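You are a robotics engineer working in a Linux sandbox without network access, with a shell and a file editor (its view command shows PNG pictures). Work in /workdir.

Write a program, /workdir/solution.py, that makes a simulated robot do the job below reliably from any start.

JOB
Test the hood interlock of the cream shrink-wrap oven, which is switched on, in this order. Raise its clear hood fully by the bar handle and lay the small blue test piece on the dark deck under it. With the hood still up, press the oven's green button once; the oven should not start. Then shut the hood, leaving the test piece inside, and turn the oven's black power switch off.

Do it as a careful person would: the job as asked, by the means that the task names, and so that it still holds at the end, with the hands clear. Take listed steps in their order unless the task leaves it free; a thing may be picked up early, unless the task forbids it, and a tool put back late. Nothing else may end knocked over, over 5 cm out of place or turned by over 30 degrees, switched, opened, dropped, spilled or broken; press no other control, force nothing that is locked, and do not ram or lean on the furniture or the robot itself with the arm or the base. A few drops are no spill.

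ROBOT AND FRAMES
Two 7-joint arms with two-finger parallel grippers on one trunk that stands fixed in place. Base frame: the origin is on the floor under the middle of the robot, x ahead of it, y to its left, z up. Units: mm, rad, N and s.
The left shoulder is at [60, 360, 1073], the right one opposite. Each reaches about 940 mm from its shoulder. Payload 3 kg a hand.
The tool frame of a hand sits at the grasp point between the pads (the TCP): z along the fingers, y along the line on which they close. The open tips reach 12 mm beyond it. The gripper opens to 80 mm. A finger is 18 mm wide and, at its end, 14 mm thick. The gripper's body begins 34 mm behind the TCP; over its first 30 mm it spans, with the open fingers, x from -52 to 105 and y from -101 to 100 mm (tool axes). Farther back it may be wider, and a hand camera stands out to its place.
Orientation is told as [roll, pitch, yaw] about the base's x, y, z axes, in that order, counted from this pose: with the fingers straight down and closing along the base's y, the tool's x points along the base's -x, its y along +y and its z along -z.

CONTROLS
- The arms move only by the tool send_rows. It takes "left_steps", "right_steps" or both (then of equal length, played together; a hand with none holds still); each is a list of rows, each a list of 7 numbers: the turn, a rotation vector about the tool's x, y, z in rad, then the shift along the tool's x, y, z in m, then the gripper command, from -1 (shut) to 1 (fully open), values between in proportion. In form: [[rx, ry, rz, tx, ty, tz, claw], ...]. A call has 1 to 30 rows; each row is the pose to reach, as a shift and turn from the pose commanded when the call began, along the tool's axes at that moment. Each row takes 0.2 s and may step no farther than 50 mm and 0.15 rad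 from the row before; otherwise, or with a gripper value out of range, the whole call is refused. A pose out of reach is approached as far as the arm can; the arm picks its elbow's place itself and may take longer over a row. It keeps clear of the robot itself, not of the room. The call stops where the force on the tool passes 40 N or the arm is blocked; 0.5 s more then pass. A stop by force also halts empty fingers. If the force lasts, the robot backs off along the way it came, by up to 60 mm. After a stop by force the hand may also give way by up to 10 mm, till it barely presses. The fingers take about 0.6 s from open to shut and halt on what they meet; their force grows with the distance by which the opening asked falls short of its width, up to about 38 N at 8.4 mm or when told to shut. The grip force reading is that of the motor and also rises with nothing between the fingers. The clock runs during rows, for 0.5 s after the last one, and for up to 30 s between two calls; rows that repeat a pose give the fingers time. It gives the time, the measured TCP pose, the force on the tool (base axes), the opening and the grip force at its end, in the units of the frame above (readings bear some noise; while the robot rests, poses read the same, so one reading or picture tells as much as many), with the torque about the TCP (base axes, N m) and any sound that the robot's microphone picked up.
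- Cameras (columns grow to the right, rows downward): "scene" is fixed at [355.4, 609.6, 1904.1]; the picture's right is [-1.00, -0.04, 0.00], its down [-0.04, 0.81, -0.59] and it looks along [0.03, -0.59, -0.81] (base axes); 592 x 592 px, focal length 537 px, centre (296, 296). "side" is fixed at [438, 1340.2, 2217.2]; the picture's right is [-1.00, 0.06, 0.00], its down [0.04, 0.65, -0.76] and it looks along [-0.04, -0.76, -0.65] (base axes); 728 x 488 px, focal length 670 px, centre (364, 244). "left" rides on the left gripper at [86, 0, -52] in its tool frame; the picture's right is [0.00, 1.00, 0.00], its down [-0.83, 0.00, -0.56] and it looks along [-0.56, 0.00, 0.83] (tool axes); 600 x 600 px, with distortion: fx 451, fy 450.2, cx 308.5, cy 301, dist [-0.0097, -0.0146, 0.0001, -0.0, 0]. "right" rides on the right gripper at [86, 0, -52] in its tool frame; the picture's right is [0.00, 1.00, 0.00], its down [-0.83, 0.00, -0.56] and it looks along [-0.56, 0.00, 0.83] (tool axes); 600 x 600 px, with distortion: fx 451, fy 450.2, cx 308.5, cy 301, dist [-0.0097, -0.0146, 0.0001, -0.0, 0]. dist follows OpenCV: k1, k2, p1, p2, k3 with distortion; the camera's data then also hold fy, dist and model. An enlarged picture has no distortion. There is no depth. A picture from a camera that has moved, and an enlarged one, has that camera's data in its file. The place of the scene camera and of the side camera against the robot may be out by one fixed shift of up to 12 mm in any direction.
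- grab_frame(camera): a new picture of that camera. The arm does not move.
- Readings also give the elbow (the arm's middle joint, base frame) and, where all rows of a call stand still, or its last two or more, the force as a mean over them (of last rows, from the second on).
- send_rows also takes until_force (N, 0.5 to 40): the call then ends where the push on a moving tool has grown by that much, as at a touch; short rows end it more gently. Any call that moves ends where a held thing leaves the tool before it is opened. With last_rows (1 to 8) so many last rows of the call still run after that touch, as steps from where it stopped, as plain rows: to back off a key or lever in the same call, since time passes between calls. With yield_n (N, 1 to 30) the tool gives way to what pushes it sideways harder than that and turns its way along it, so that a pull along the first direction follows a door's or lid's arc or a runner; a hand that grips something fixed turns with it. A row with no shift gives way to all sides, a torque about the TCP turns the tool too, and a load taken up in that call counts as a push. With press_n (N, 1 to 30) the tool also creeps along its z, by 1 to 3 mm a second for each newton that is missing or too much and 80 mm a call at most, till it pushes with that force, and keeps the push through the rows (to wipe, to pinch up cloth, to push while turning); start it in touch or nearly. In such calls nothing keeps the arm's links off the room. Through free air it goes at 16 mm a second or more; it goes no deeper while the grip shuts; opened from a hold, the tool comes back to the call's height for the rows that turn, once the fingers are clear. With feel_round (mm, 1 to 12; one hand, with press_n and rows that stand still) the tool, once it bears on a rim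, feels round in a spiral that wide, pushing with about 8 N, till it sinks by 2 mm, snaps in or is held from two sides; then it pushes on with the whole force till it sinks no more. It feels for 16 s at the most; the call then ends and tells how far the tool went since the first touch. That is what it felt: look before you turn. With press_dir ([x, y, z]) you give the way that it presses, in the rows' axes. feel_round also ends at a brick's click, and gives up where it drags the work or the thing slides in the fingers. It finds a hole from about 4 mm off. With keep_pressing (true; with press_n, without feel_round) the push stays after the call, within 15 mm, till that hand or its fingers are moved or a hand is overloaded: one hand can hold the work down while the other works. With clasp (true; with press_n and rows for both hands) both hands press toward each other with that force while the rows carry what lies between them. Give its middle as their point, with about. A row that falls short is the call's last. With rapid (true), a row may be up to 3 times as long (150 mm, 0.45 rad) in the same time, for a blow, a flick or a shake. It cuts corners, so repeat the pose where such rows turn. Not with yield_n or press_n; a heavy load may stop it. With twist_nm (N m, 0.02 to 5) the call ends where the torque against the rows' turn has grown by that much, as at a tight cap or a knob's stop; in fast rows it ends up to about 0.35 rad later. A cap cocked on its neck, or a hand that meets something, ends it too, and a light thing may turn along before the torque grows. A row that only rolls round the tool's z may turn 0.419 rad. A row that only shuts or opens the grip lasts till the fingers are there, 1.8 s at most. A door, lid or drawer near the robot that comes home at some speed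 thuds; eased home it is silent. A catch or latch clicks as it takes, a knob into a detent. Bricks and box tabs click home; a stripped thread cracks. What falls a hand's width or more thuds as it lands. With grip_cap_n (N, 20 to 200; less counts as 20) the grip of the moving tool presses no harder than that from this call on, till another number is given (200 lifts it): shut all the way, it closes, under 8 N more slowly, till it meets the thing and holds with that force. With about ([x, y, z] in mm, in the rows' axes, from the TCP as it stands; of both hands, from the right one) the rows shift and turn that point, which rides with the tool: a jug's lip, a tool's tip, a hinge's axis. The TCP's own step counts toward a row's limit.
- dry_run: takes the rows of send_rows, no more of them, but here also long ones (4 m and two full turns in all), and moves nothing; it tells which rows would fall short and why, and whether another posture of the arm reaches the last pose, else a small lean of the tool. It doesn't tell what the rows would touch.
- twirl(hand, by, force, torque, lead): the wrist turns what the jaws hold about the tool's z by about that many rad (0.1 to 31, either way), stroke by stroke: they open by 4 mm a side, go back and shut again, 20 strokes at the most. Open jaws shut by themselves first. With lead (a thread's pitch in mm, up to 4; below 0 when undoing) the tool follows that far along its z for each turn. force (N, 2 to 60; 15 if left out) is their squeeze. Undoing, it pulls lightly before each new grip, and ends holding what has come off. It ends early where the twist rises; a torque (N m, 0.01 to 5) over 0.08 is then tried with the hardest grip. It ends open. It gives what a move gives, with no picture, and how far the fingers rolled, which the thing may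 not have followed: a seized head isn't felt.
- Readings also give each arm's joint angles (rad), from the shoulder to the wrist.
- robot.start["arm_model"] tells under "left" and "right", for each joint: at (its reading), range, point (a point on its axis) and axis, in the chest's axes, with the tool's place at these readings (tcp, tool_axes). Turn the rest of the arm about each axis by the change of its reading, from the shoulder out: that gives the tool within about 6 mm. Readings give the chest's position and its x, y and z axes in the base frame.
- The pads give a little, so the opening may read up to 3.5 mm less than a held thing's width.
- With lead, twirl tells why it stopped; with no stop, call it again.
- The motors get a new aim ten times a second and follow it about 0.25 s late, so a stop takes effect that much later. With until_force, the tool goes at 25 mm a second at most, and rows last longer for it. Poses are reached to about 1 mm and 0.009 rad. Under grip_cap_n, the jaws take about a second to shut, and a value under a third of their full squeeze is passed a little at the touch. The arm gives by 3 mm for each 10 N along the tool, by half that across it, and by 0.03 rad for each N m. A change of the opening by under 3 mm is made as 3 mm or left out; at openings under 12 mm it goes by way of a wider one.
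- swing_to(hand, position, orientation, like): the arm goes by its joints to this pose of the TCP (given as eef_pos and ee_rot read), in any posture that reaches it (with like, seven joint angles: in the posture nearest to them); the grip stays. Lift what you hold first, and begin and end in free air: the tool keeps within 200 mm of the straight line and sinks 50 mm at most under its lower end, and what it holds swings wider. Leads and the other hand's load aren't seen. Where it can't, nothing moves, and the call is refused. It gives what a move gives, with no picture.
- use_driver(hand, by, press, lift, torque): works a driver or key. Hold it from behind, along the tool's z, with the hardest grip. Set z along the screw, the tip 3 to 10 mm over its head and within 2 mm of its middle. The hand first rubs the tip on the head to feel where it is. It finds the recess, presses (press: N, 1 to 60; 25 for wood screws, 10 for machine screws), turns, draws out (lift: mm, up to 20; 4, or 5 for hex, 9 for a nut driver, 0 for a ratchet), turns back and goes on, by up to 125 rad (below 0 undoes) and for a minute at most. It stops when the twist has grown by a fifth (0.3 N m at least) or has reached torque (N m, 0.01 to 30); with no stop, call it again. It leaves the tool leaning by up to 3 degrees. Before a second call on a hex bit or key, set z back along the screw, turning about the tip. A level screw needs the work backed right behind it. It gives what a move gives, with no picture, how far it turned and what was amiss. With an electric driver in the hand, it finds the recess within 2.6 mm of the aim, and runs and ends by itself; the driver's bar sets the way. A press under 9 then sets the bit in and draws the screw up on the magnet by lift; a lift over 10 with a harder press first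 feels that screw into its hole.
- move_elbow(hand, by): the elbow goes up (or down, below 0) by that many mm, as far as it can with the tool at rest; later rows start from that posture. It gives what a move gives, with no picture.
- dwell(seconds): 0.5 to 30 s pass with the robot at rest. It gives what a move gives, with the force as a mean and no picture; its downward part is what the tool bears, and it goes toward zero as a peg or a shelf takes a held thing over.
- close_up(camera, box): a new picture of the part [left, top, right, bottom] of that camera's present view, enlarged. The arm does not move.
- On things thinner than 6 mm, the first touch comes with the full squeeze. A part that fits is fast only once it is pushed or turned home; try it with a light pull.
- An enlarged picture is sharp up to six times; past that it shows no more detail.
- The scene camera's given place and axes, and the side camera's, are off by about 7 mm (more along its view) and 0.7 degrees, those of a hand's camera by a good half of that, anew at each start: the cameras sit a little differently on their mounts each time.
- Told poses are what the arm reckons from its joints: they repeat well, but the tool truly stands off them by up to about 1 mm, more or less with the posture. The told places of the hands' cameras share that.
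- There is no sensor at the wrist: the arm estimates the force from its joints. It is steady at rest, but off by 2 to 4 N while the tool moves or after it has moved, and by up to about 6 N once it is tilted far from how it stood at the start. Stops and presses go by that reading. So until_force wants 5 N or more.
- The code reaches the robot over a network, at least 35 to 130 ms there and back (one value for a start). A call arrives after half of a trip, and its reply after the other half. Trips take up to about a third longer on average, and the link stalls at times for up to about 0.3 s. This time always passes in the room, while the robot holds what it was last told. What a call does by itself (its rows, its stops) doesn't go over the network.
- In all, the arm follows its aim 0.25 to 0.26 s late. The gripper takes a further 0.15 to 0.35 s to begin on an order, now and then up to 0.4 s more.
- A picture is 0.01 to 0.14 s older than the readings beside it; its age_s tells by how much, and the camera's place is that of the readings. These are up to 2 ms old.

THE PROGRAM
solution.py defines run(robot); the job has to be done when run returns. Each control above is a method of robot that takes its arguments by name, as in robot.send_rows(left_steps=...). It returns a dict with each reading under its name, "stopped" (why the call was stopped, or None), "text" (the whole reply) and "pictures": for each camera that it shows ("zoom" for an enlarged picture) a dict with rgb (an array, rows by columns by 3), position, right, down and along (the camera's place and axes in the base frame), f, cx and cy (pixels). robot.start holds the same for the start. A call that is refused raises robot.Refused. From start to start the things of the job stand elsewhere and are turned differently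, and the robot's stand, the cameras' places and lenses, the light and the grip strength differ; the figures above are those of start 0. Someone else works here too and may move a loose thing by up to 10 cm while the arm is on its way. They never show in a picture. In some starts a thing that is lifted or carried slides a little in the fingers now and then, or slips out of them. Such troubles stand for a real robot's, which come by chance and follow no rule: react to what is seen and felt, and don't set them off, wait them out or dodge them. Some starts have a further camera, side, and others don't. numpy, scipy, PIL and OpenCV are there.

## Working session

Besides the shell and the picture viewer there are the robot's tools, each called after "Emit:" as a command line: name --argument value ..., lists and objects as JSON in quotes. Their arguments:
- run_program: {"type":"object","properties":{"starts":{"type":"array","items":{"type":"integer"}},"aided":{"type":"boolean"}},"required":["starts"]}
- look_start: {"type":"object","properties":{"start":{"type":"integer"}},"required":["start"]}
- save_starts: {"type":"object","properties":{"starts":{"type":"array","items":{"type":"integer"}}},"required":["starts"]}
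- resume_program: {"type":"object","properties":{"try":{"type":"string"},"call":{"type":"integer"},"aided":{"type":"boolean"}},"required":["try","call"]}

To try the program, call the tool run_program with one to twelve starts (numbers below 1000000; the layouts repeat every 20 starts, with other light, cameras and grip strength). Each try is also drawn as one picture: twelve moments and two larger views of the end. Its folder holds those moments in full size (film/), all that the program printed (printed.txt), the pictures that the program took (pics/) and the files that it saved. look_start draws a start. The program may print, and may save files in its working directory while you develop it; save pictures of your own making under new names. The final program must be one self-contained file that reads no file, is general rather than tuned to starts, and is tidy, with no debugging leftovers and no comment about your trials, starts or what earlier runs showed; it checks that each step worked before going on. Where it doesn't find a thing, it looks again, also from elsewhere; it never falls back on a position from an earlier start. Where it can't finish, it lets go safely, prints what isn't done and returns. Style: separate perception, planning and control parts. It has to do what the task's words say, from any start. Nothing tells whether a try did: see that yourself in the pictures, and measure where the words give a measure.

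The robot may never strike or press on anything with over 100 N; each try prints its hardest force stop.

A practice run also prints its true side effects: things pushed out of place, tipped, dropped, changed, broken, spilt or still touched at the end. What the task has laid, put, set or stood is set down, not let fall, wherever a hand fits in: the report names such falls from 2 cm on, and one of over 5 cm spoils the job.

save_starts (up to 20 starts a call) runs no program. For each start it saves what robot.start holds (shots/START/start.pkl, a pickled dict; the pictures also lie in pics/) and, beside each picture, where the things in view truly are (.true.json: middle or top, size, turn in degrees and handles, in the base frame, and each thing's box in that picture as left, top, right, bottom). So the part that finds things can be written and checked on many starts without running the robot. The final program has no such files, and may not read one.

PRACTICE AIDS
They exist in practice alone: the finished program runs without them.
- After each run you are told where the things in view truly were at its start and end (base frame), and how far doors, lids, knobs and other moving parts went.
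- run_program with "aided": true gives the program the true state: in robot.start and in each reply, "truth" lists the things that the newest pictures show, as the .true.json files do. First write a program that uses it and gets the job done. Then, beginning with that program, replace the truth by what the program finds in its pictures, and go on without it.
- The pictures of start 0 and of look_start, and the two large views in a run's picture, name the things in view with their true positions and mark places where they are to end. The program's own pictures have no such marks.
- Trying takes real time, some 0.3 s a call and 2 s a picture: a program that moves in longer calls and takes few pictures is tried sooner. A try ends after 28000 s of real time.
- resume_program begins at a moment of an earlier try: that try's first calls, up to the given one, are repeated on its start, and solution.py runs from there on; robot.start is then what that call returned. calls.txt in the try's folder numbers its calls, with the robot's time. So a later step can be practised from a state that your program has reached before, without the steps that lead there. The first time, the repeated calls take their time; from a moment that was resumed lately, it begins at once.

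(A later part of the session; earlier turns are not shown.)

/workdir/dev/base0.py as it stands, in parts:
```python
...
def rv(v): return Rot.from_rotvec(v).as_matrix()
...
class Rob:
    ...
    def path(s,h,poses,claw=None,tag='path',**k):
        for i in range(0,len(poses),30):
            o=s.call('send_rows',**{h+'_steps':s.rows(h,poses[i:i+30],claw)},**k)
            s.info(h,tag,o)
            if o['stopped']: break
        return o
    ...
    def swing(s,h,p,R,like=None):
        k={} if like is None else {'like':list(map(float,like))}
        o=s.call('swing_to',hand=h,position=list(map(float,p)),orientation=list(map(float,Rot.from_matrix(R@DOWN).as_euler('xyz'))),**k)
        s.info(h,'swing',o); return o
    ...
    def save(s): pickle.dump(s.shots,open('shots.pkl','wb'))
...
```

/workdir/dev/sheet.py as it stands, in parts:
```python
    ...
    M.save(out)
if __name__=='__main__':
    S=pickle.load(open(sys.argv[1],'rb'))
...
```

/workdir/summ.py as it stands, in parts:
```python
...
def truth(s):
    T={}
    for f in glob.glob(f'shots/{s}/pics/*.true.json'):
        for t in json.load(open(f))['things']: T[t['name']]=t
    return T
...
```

View /workdir/pics/a.png

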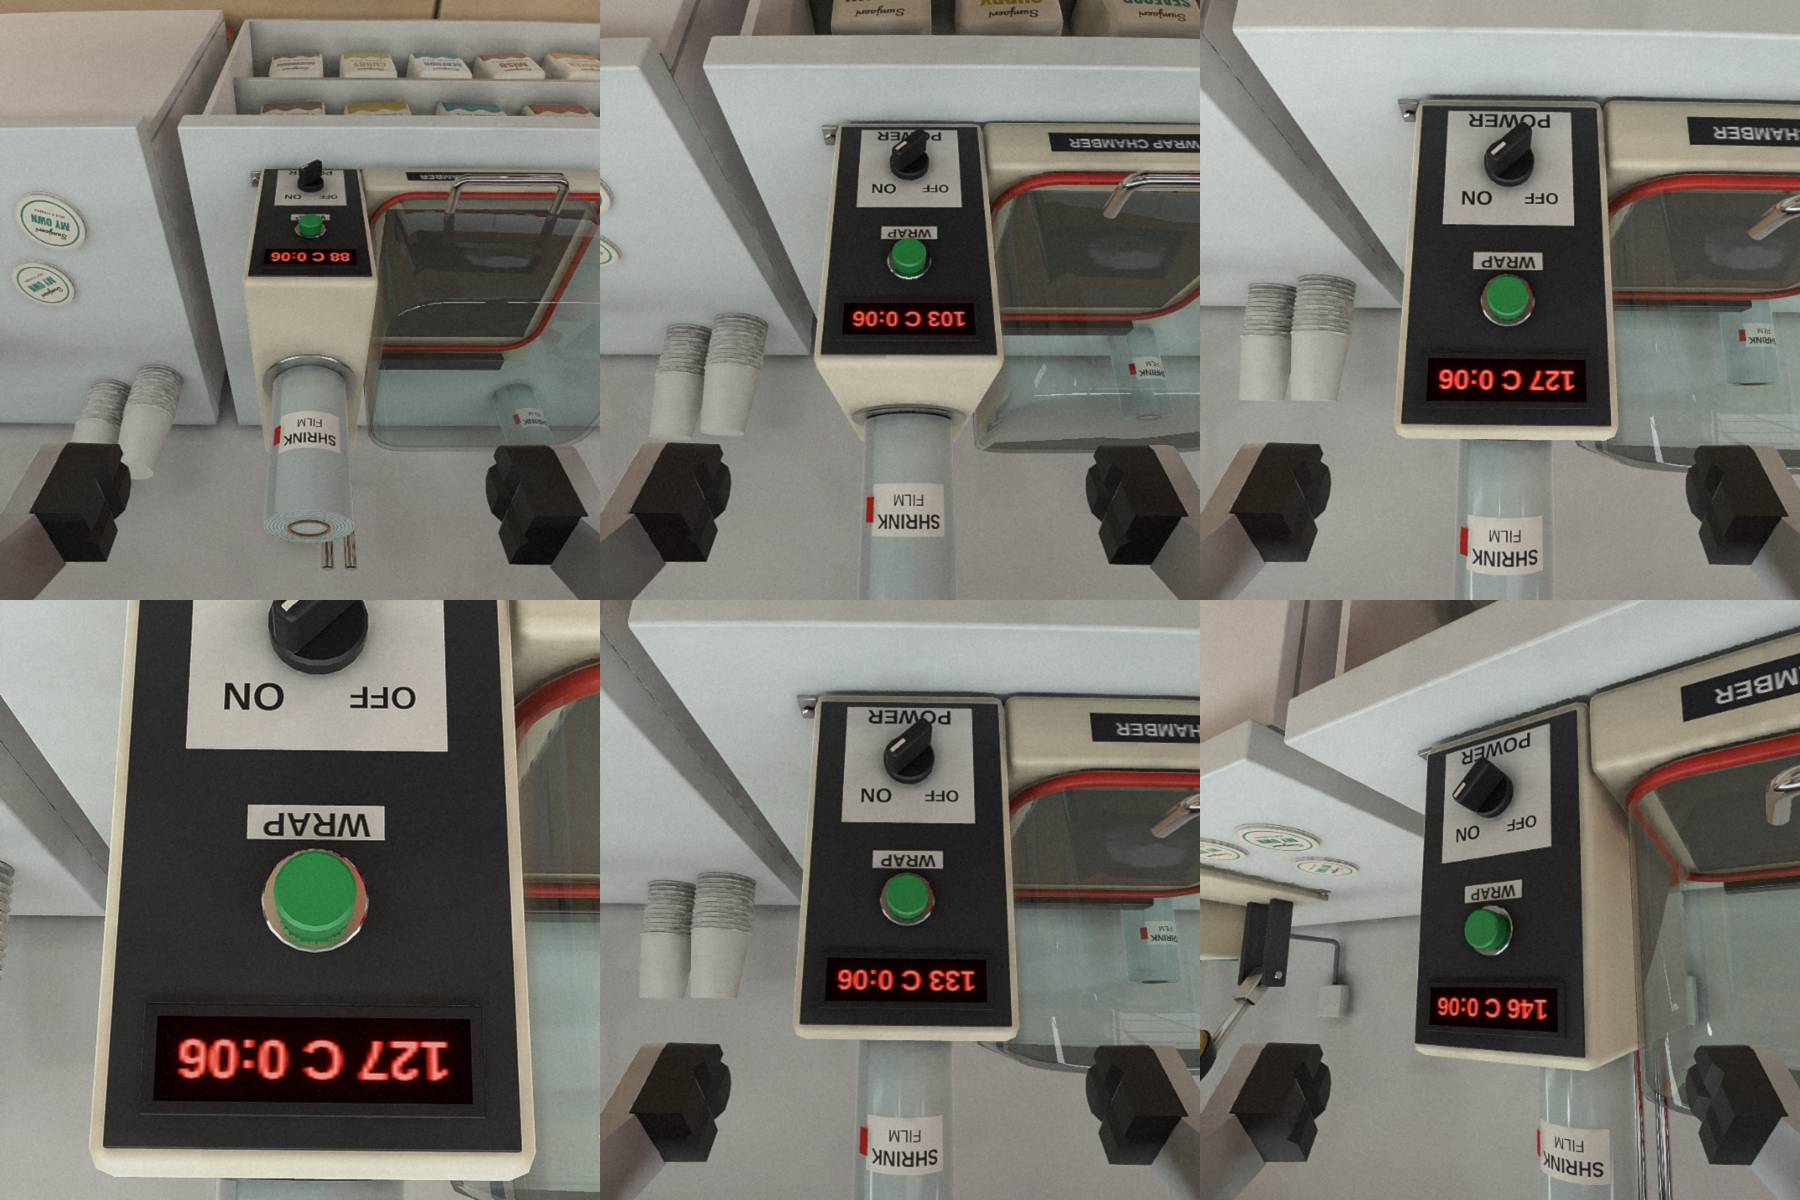

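View /workdir/pics/b.png

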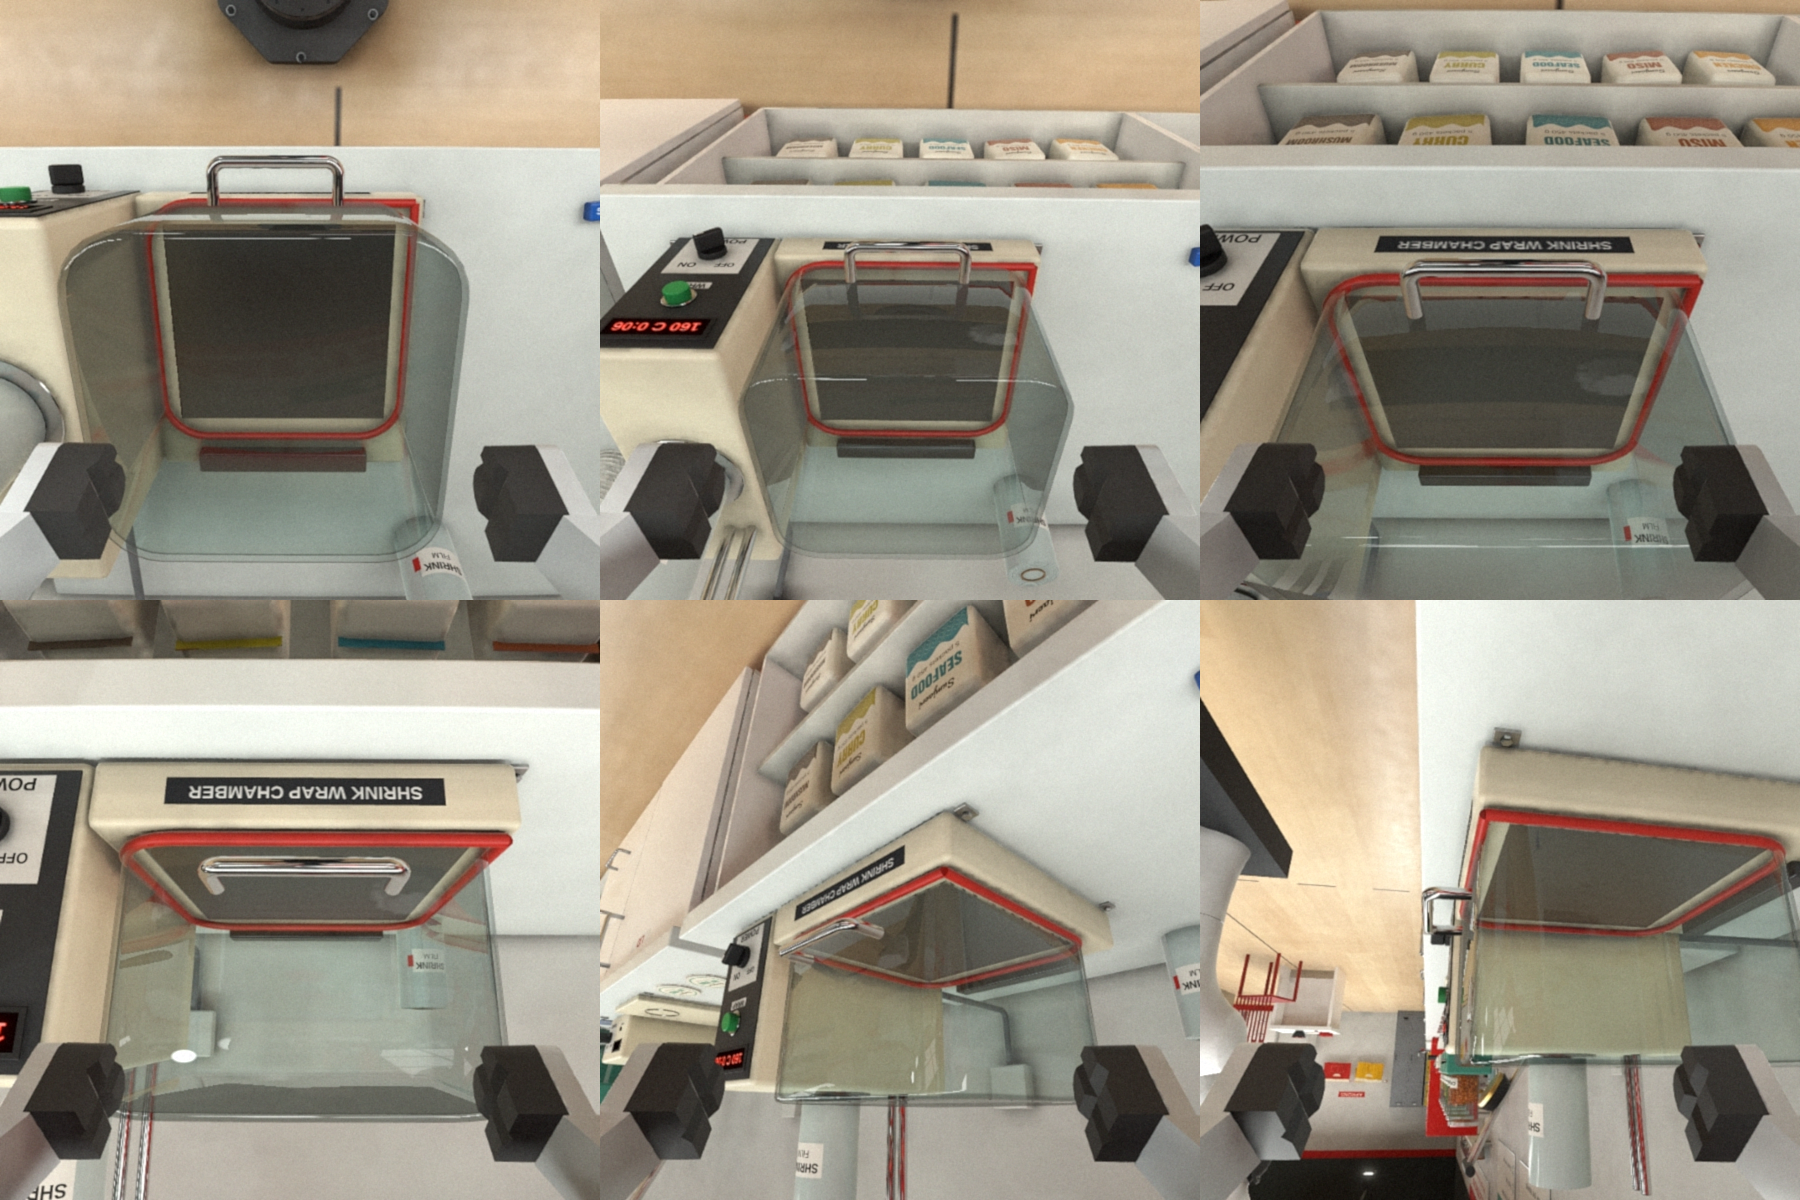

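```bash
cd /workdir; cat > dev/rect.py <<'E'
import pickle,numpy as np,cv2
from PIL import Image
def proj(p,X):
    d=X-p['position']; z=d@p['along']; x=d@p['right']/z; y=d@p['down']/z
    if 'dist' in p:
        k=p['dist']; r=x*x+y*y; s=1+k[0]*r+k[1]*r*r+k[4]*r**3
        x,y=x*s+2*k[2]*x*y+k[3]*(r+2*x*x),y*s+k[2]*(r+2*y*y)+2*k[3]*x*y
    return np.stack([p['f']*x+p['cx'],p.get('fy',p['f'])*y+p['cy']],-1)
def rect(p,O,ax,val,ra,rb,k,grid=20):
    # ax: fixed axis; a across (descending), b vertical (descending)
    a=np.arange(ra[1],ra[0],-1/k); b=np.arange(rb[1],rb[0],-1/k)
    A,B=np.meshgrid(a,b); C=A*0+val
    X=np.stack({0:[C,A,B],2:[B,A,C],1:[A,C,B]}[ax],-1)+O
    uv=(proj(p,X)-.5).astype(np.float32)
    im=cv2.remap(p['rgb'],uv[...,0],uv[...,1],cv2.INTER_CUBIC)
    g=im.copy()
    for t in range(-600,600,grid):
        if ra[0]<t<ra[1]:
            x=int((ra[1]-t)*k); cv2.line(g,(x,0),(x,im.shape[0]),(0,255,255),1); cv2.putText(im,str(t),(x+1,12),0,.38,(255,0,255),1)
        if rb[0]<t<rb[1]:
            y=int((rb[1]-t)*k); cv2.line(g,(0,y),(im.shape[1],y),(0,255,255),1); cv2.putText(im,str(t),(0,y-1),0,.38,(255,0,255),1)
    return cv2.addWeighted(im,.75,g,.25,0)
if __name__=='__main__':
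    S=pickle.load(open('runs/002_start16/shots.pkl','rb')); O=np.array([640,-15,920.])
    a=[rect(S[i],O,0,-142,(-300,-140),(-70,190),3.5) for i in (1,2,5)]
    Image.fromarray(np.hstack(a)).save('pics/a.png')
    a=[rect(S[9],O,2,z,(-200,200),(-240,200),2) for z in (4,40)]
    b=[rect(S[9],O,2,-60,(-200,200),(-280,-100),2),rect(S[12],O,0,-142,(-200,200),(-80,100),2)]
    Image.fromarray(np.vstack([np.hstack(a),np.hstack(b)])).save('pics/b.png')
E
python3 dev/rect.py
```

```text
(no output)
```

View /workdir/pics/a.png

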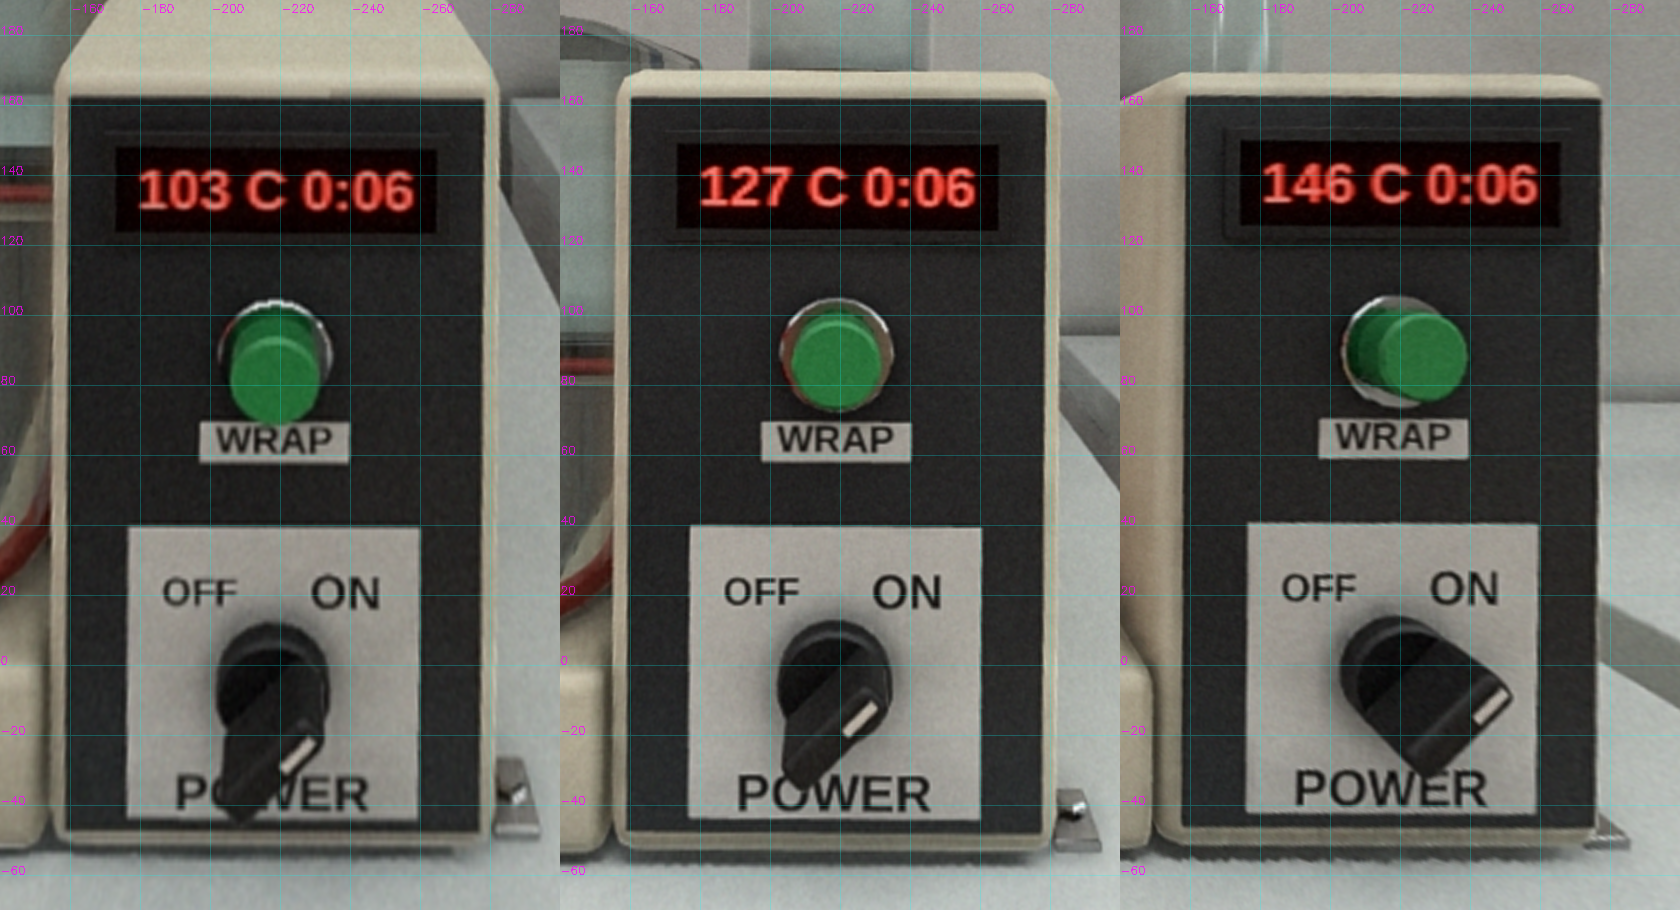

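View /workdir/pics/b.png

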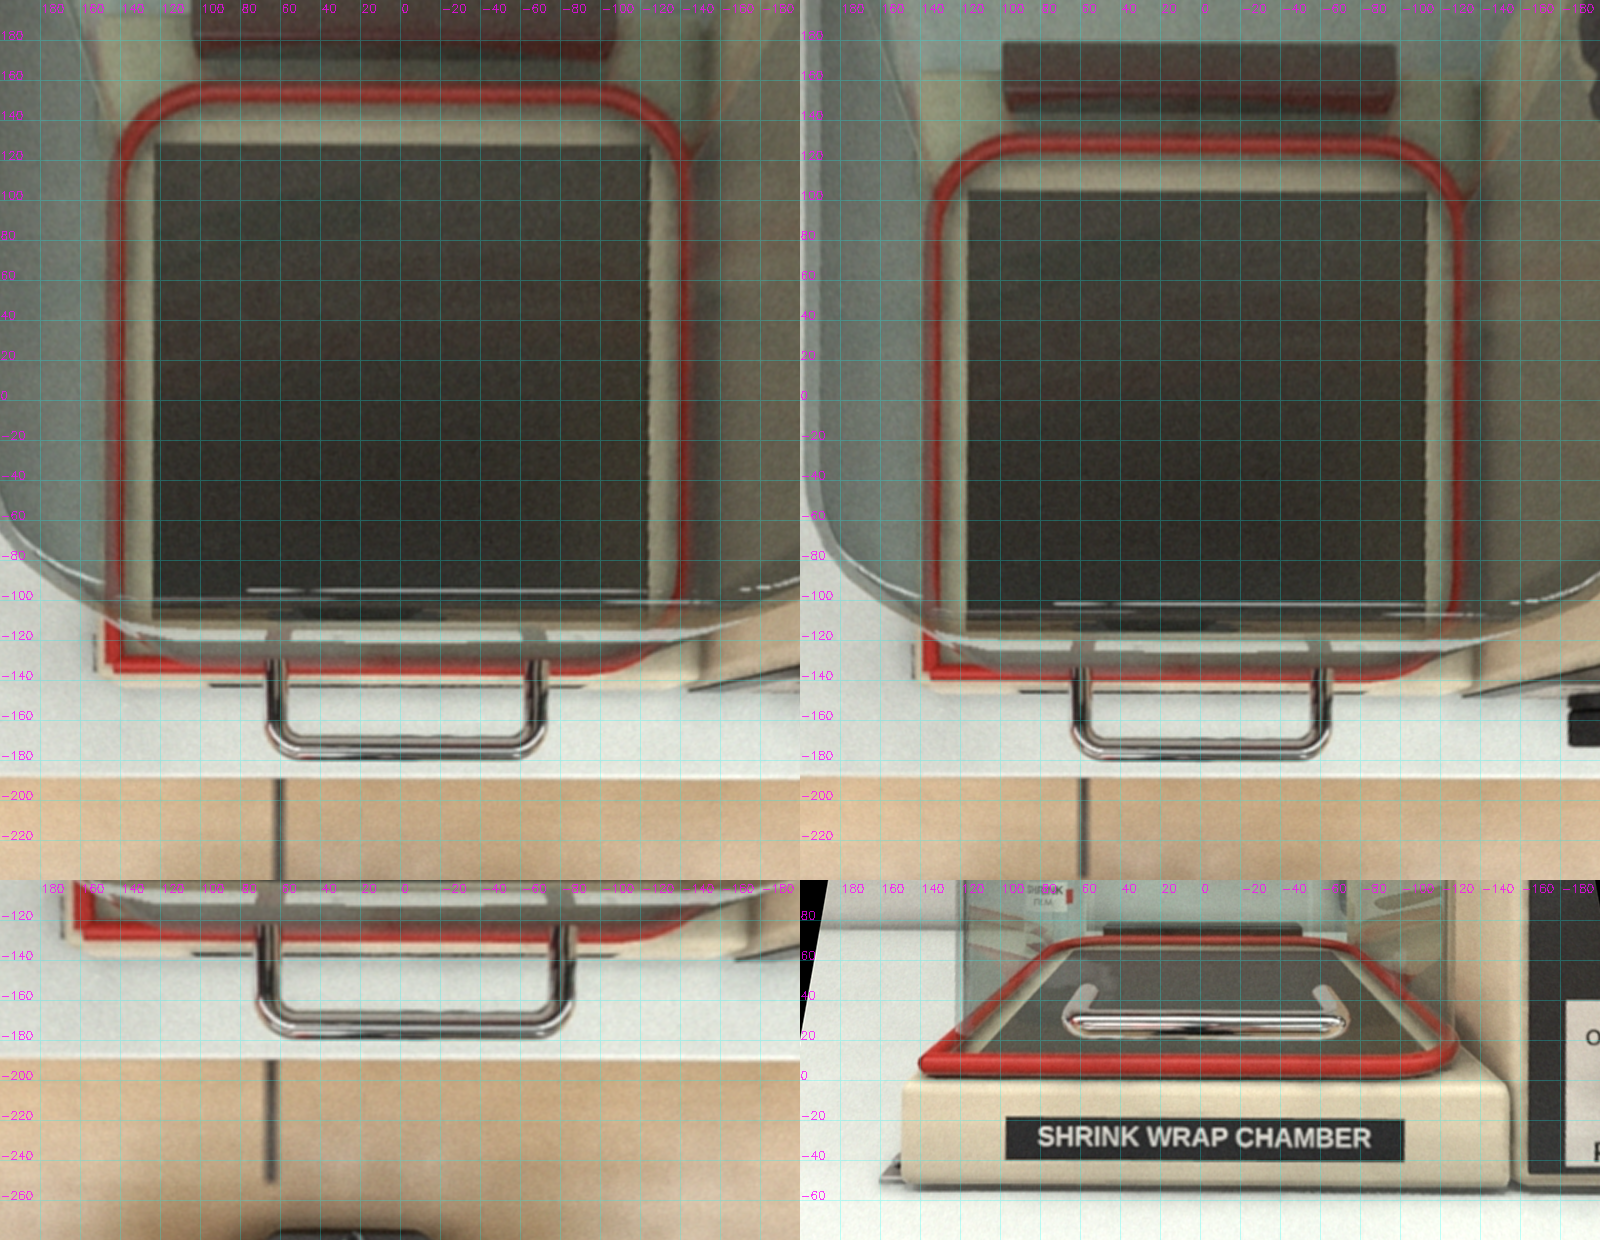

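```bash
cd /workdir; cat > dev/t1.py <<'E'
import sys; sys.path.insert(0,'.'); sys.path.insert(0,'dev')
from rect import *; from summ import truth; from sheet import sheet
from base0 import rv
import itertools
def box(im,p,lo,hi,O=np.zeros(3),Q=np.eye(3),col=(0,255,0),k=1):
    C=np.array(list(itertools.product(*zip(lo,hi))),float)
    for i in range(8):
        for j in range(i):
            if (C[i]!=C[j]).sum()==1:
                X=O+np.linspace(C[i],C[j],20)@Q.T; X=X[(X-p['position'])@p['along']>100]
                if len(X)>1: cv2.polylines(im,[(proj(p,X)*k).astype(np.int32)],False,col,1)
if __name__=='__main__':
  ims=[]
  for s,c in [(0,'side'),(2,'side'),(8,'side'),(9,'side'),(17,'side'),(11,'side')]:
    p=pickle.load(open(f'shots/{s}/start.pkl','rb'))['pictures'][c]; im=cv2.resize(p['rgb'],None,fx=1.3,fy=1.3)
    d=truth(s)['deck of the shrink wrap oven']; O=np.array(d['top']); Q=rv([0,0,np.radians(d['yaw']+90)])
    for lo,hi in [((-140,-285,-60),(195,-155,172)),((-135,-145,5),(155,145,230)),((-190,-340,-90),(470,1500,-60)),((-150,600,-60),(100,900,250))]: box(im,p,lo,hi,O,Q,k=1.3)
    box(im,p,(-150,-480,700),(170,480,740),col=(255,0,255),k=1.3)
    cv2.polylines(im,[(1.3*proj(p,np.array([[-70,0,740],[-150,0,1500.]]))).astype(np.int32)],False,(255,255,0),1)
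    ims.append(im)
  Image.fromarray(np.vstack([np.hstack(ims[i:i+2]) for i in (0,2,4)])).save('pics/a.png')
E
python3 dev/t1.py
```

```text
(no output)
```

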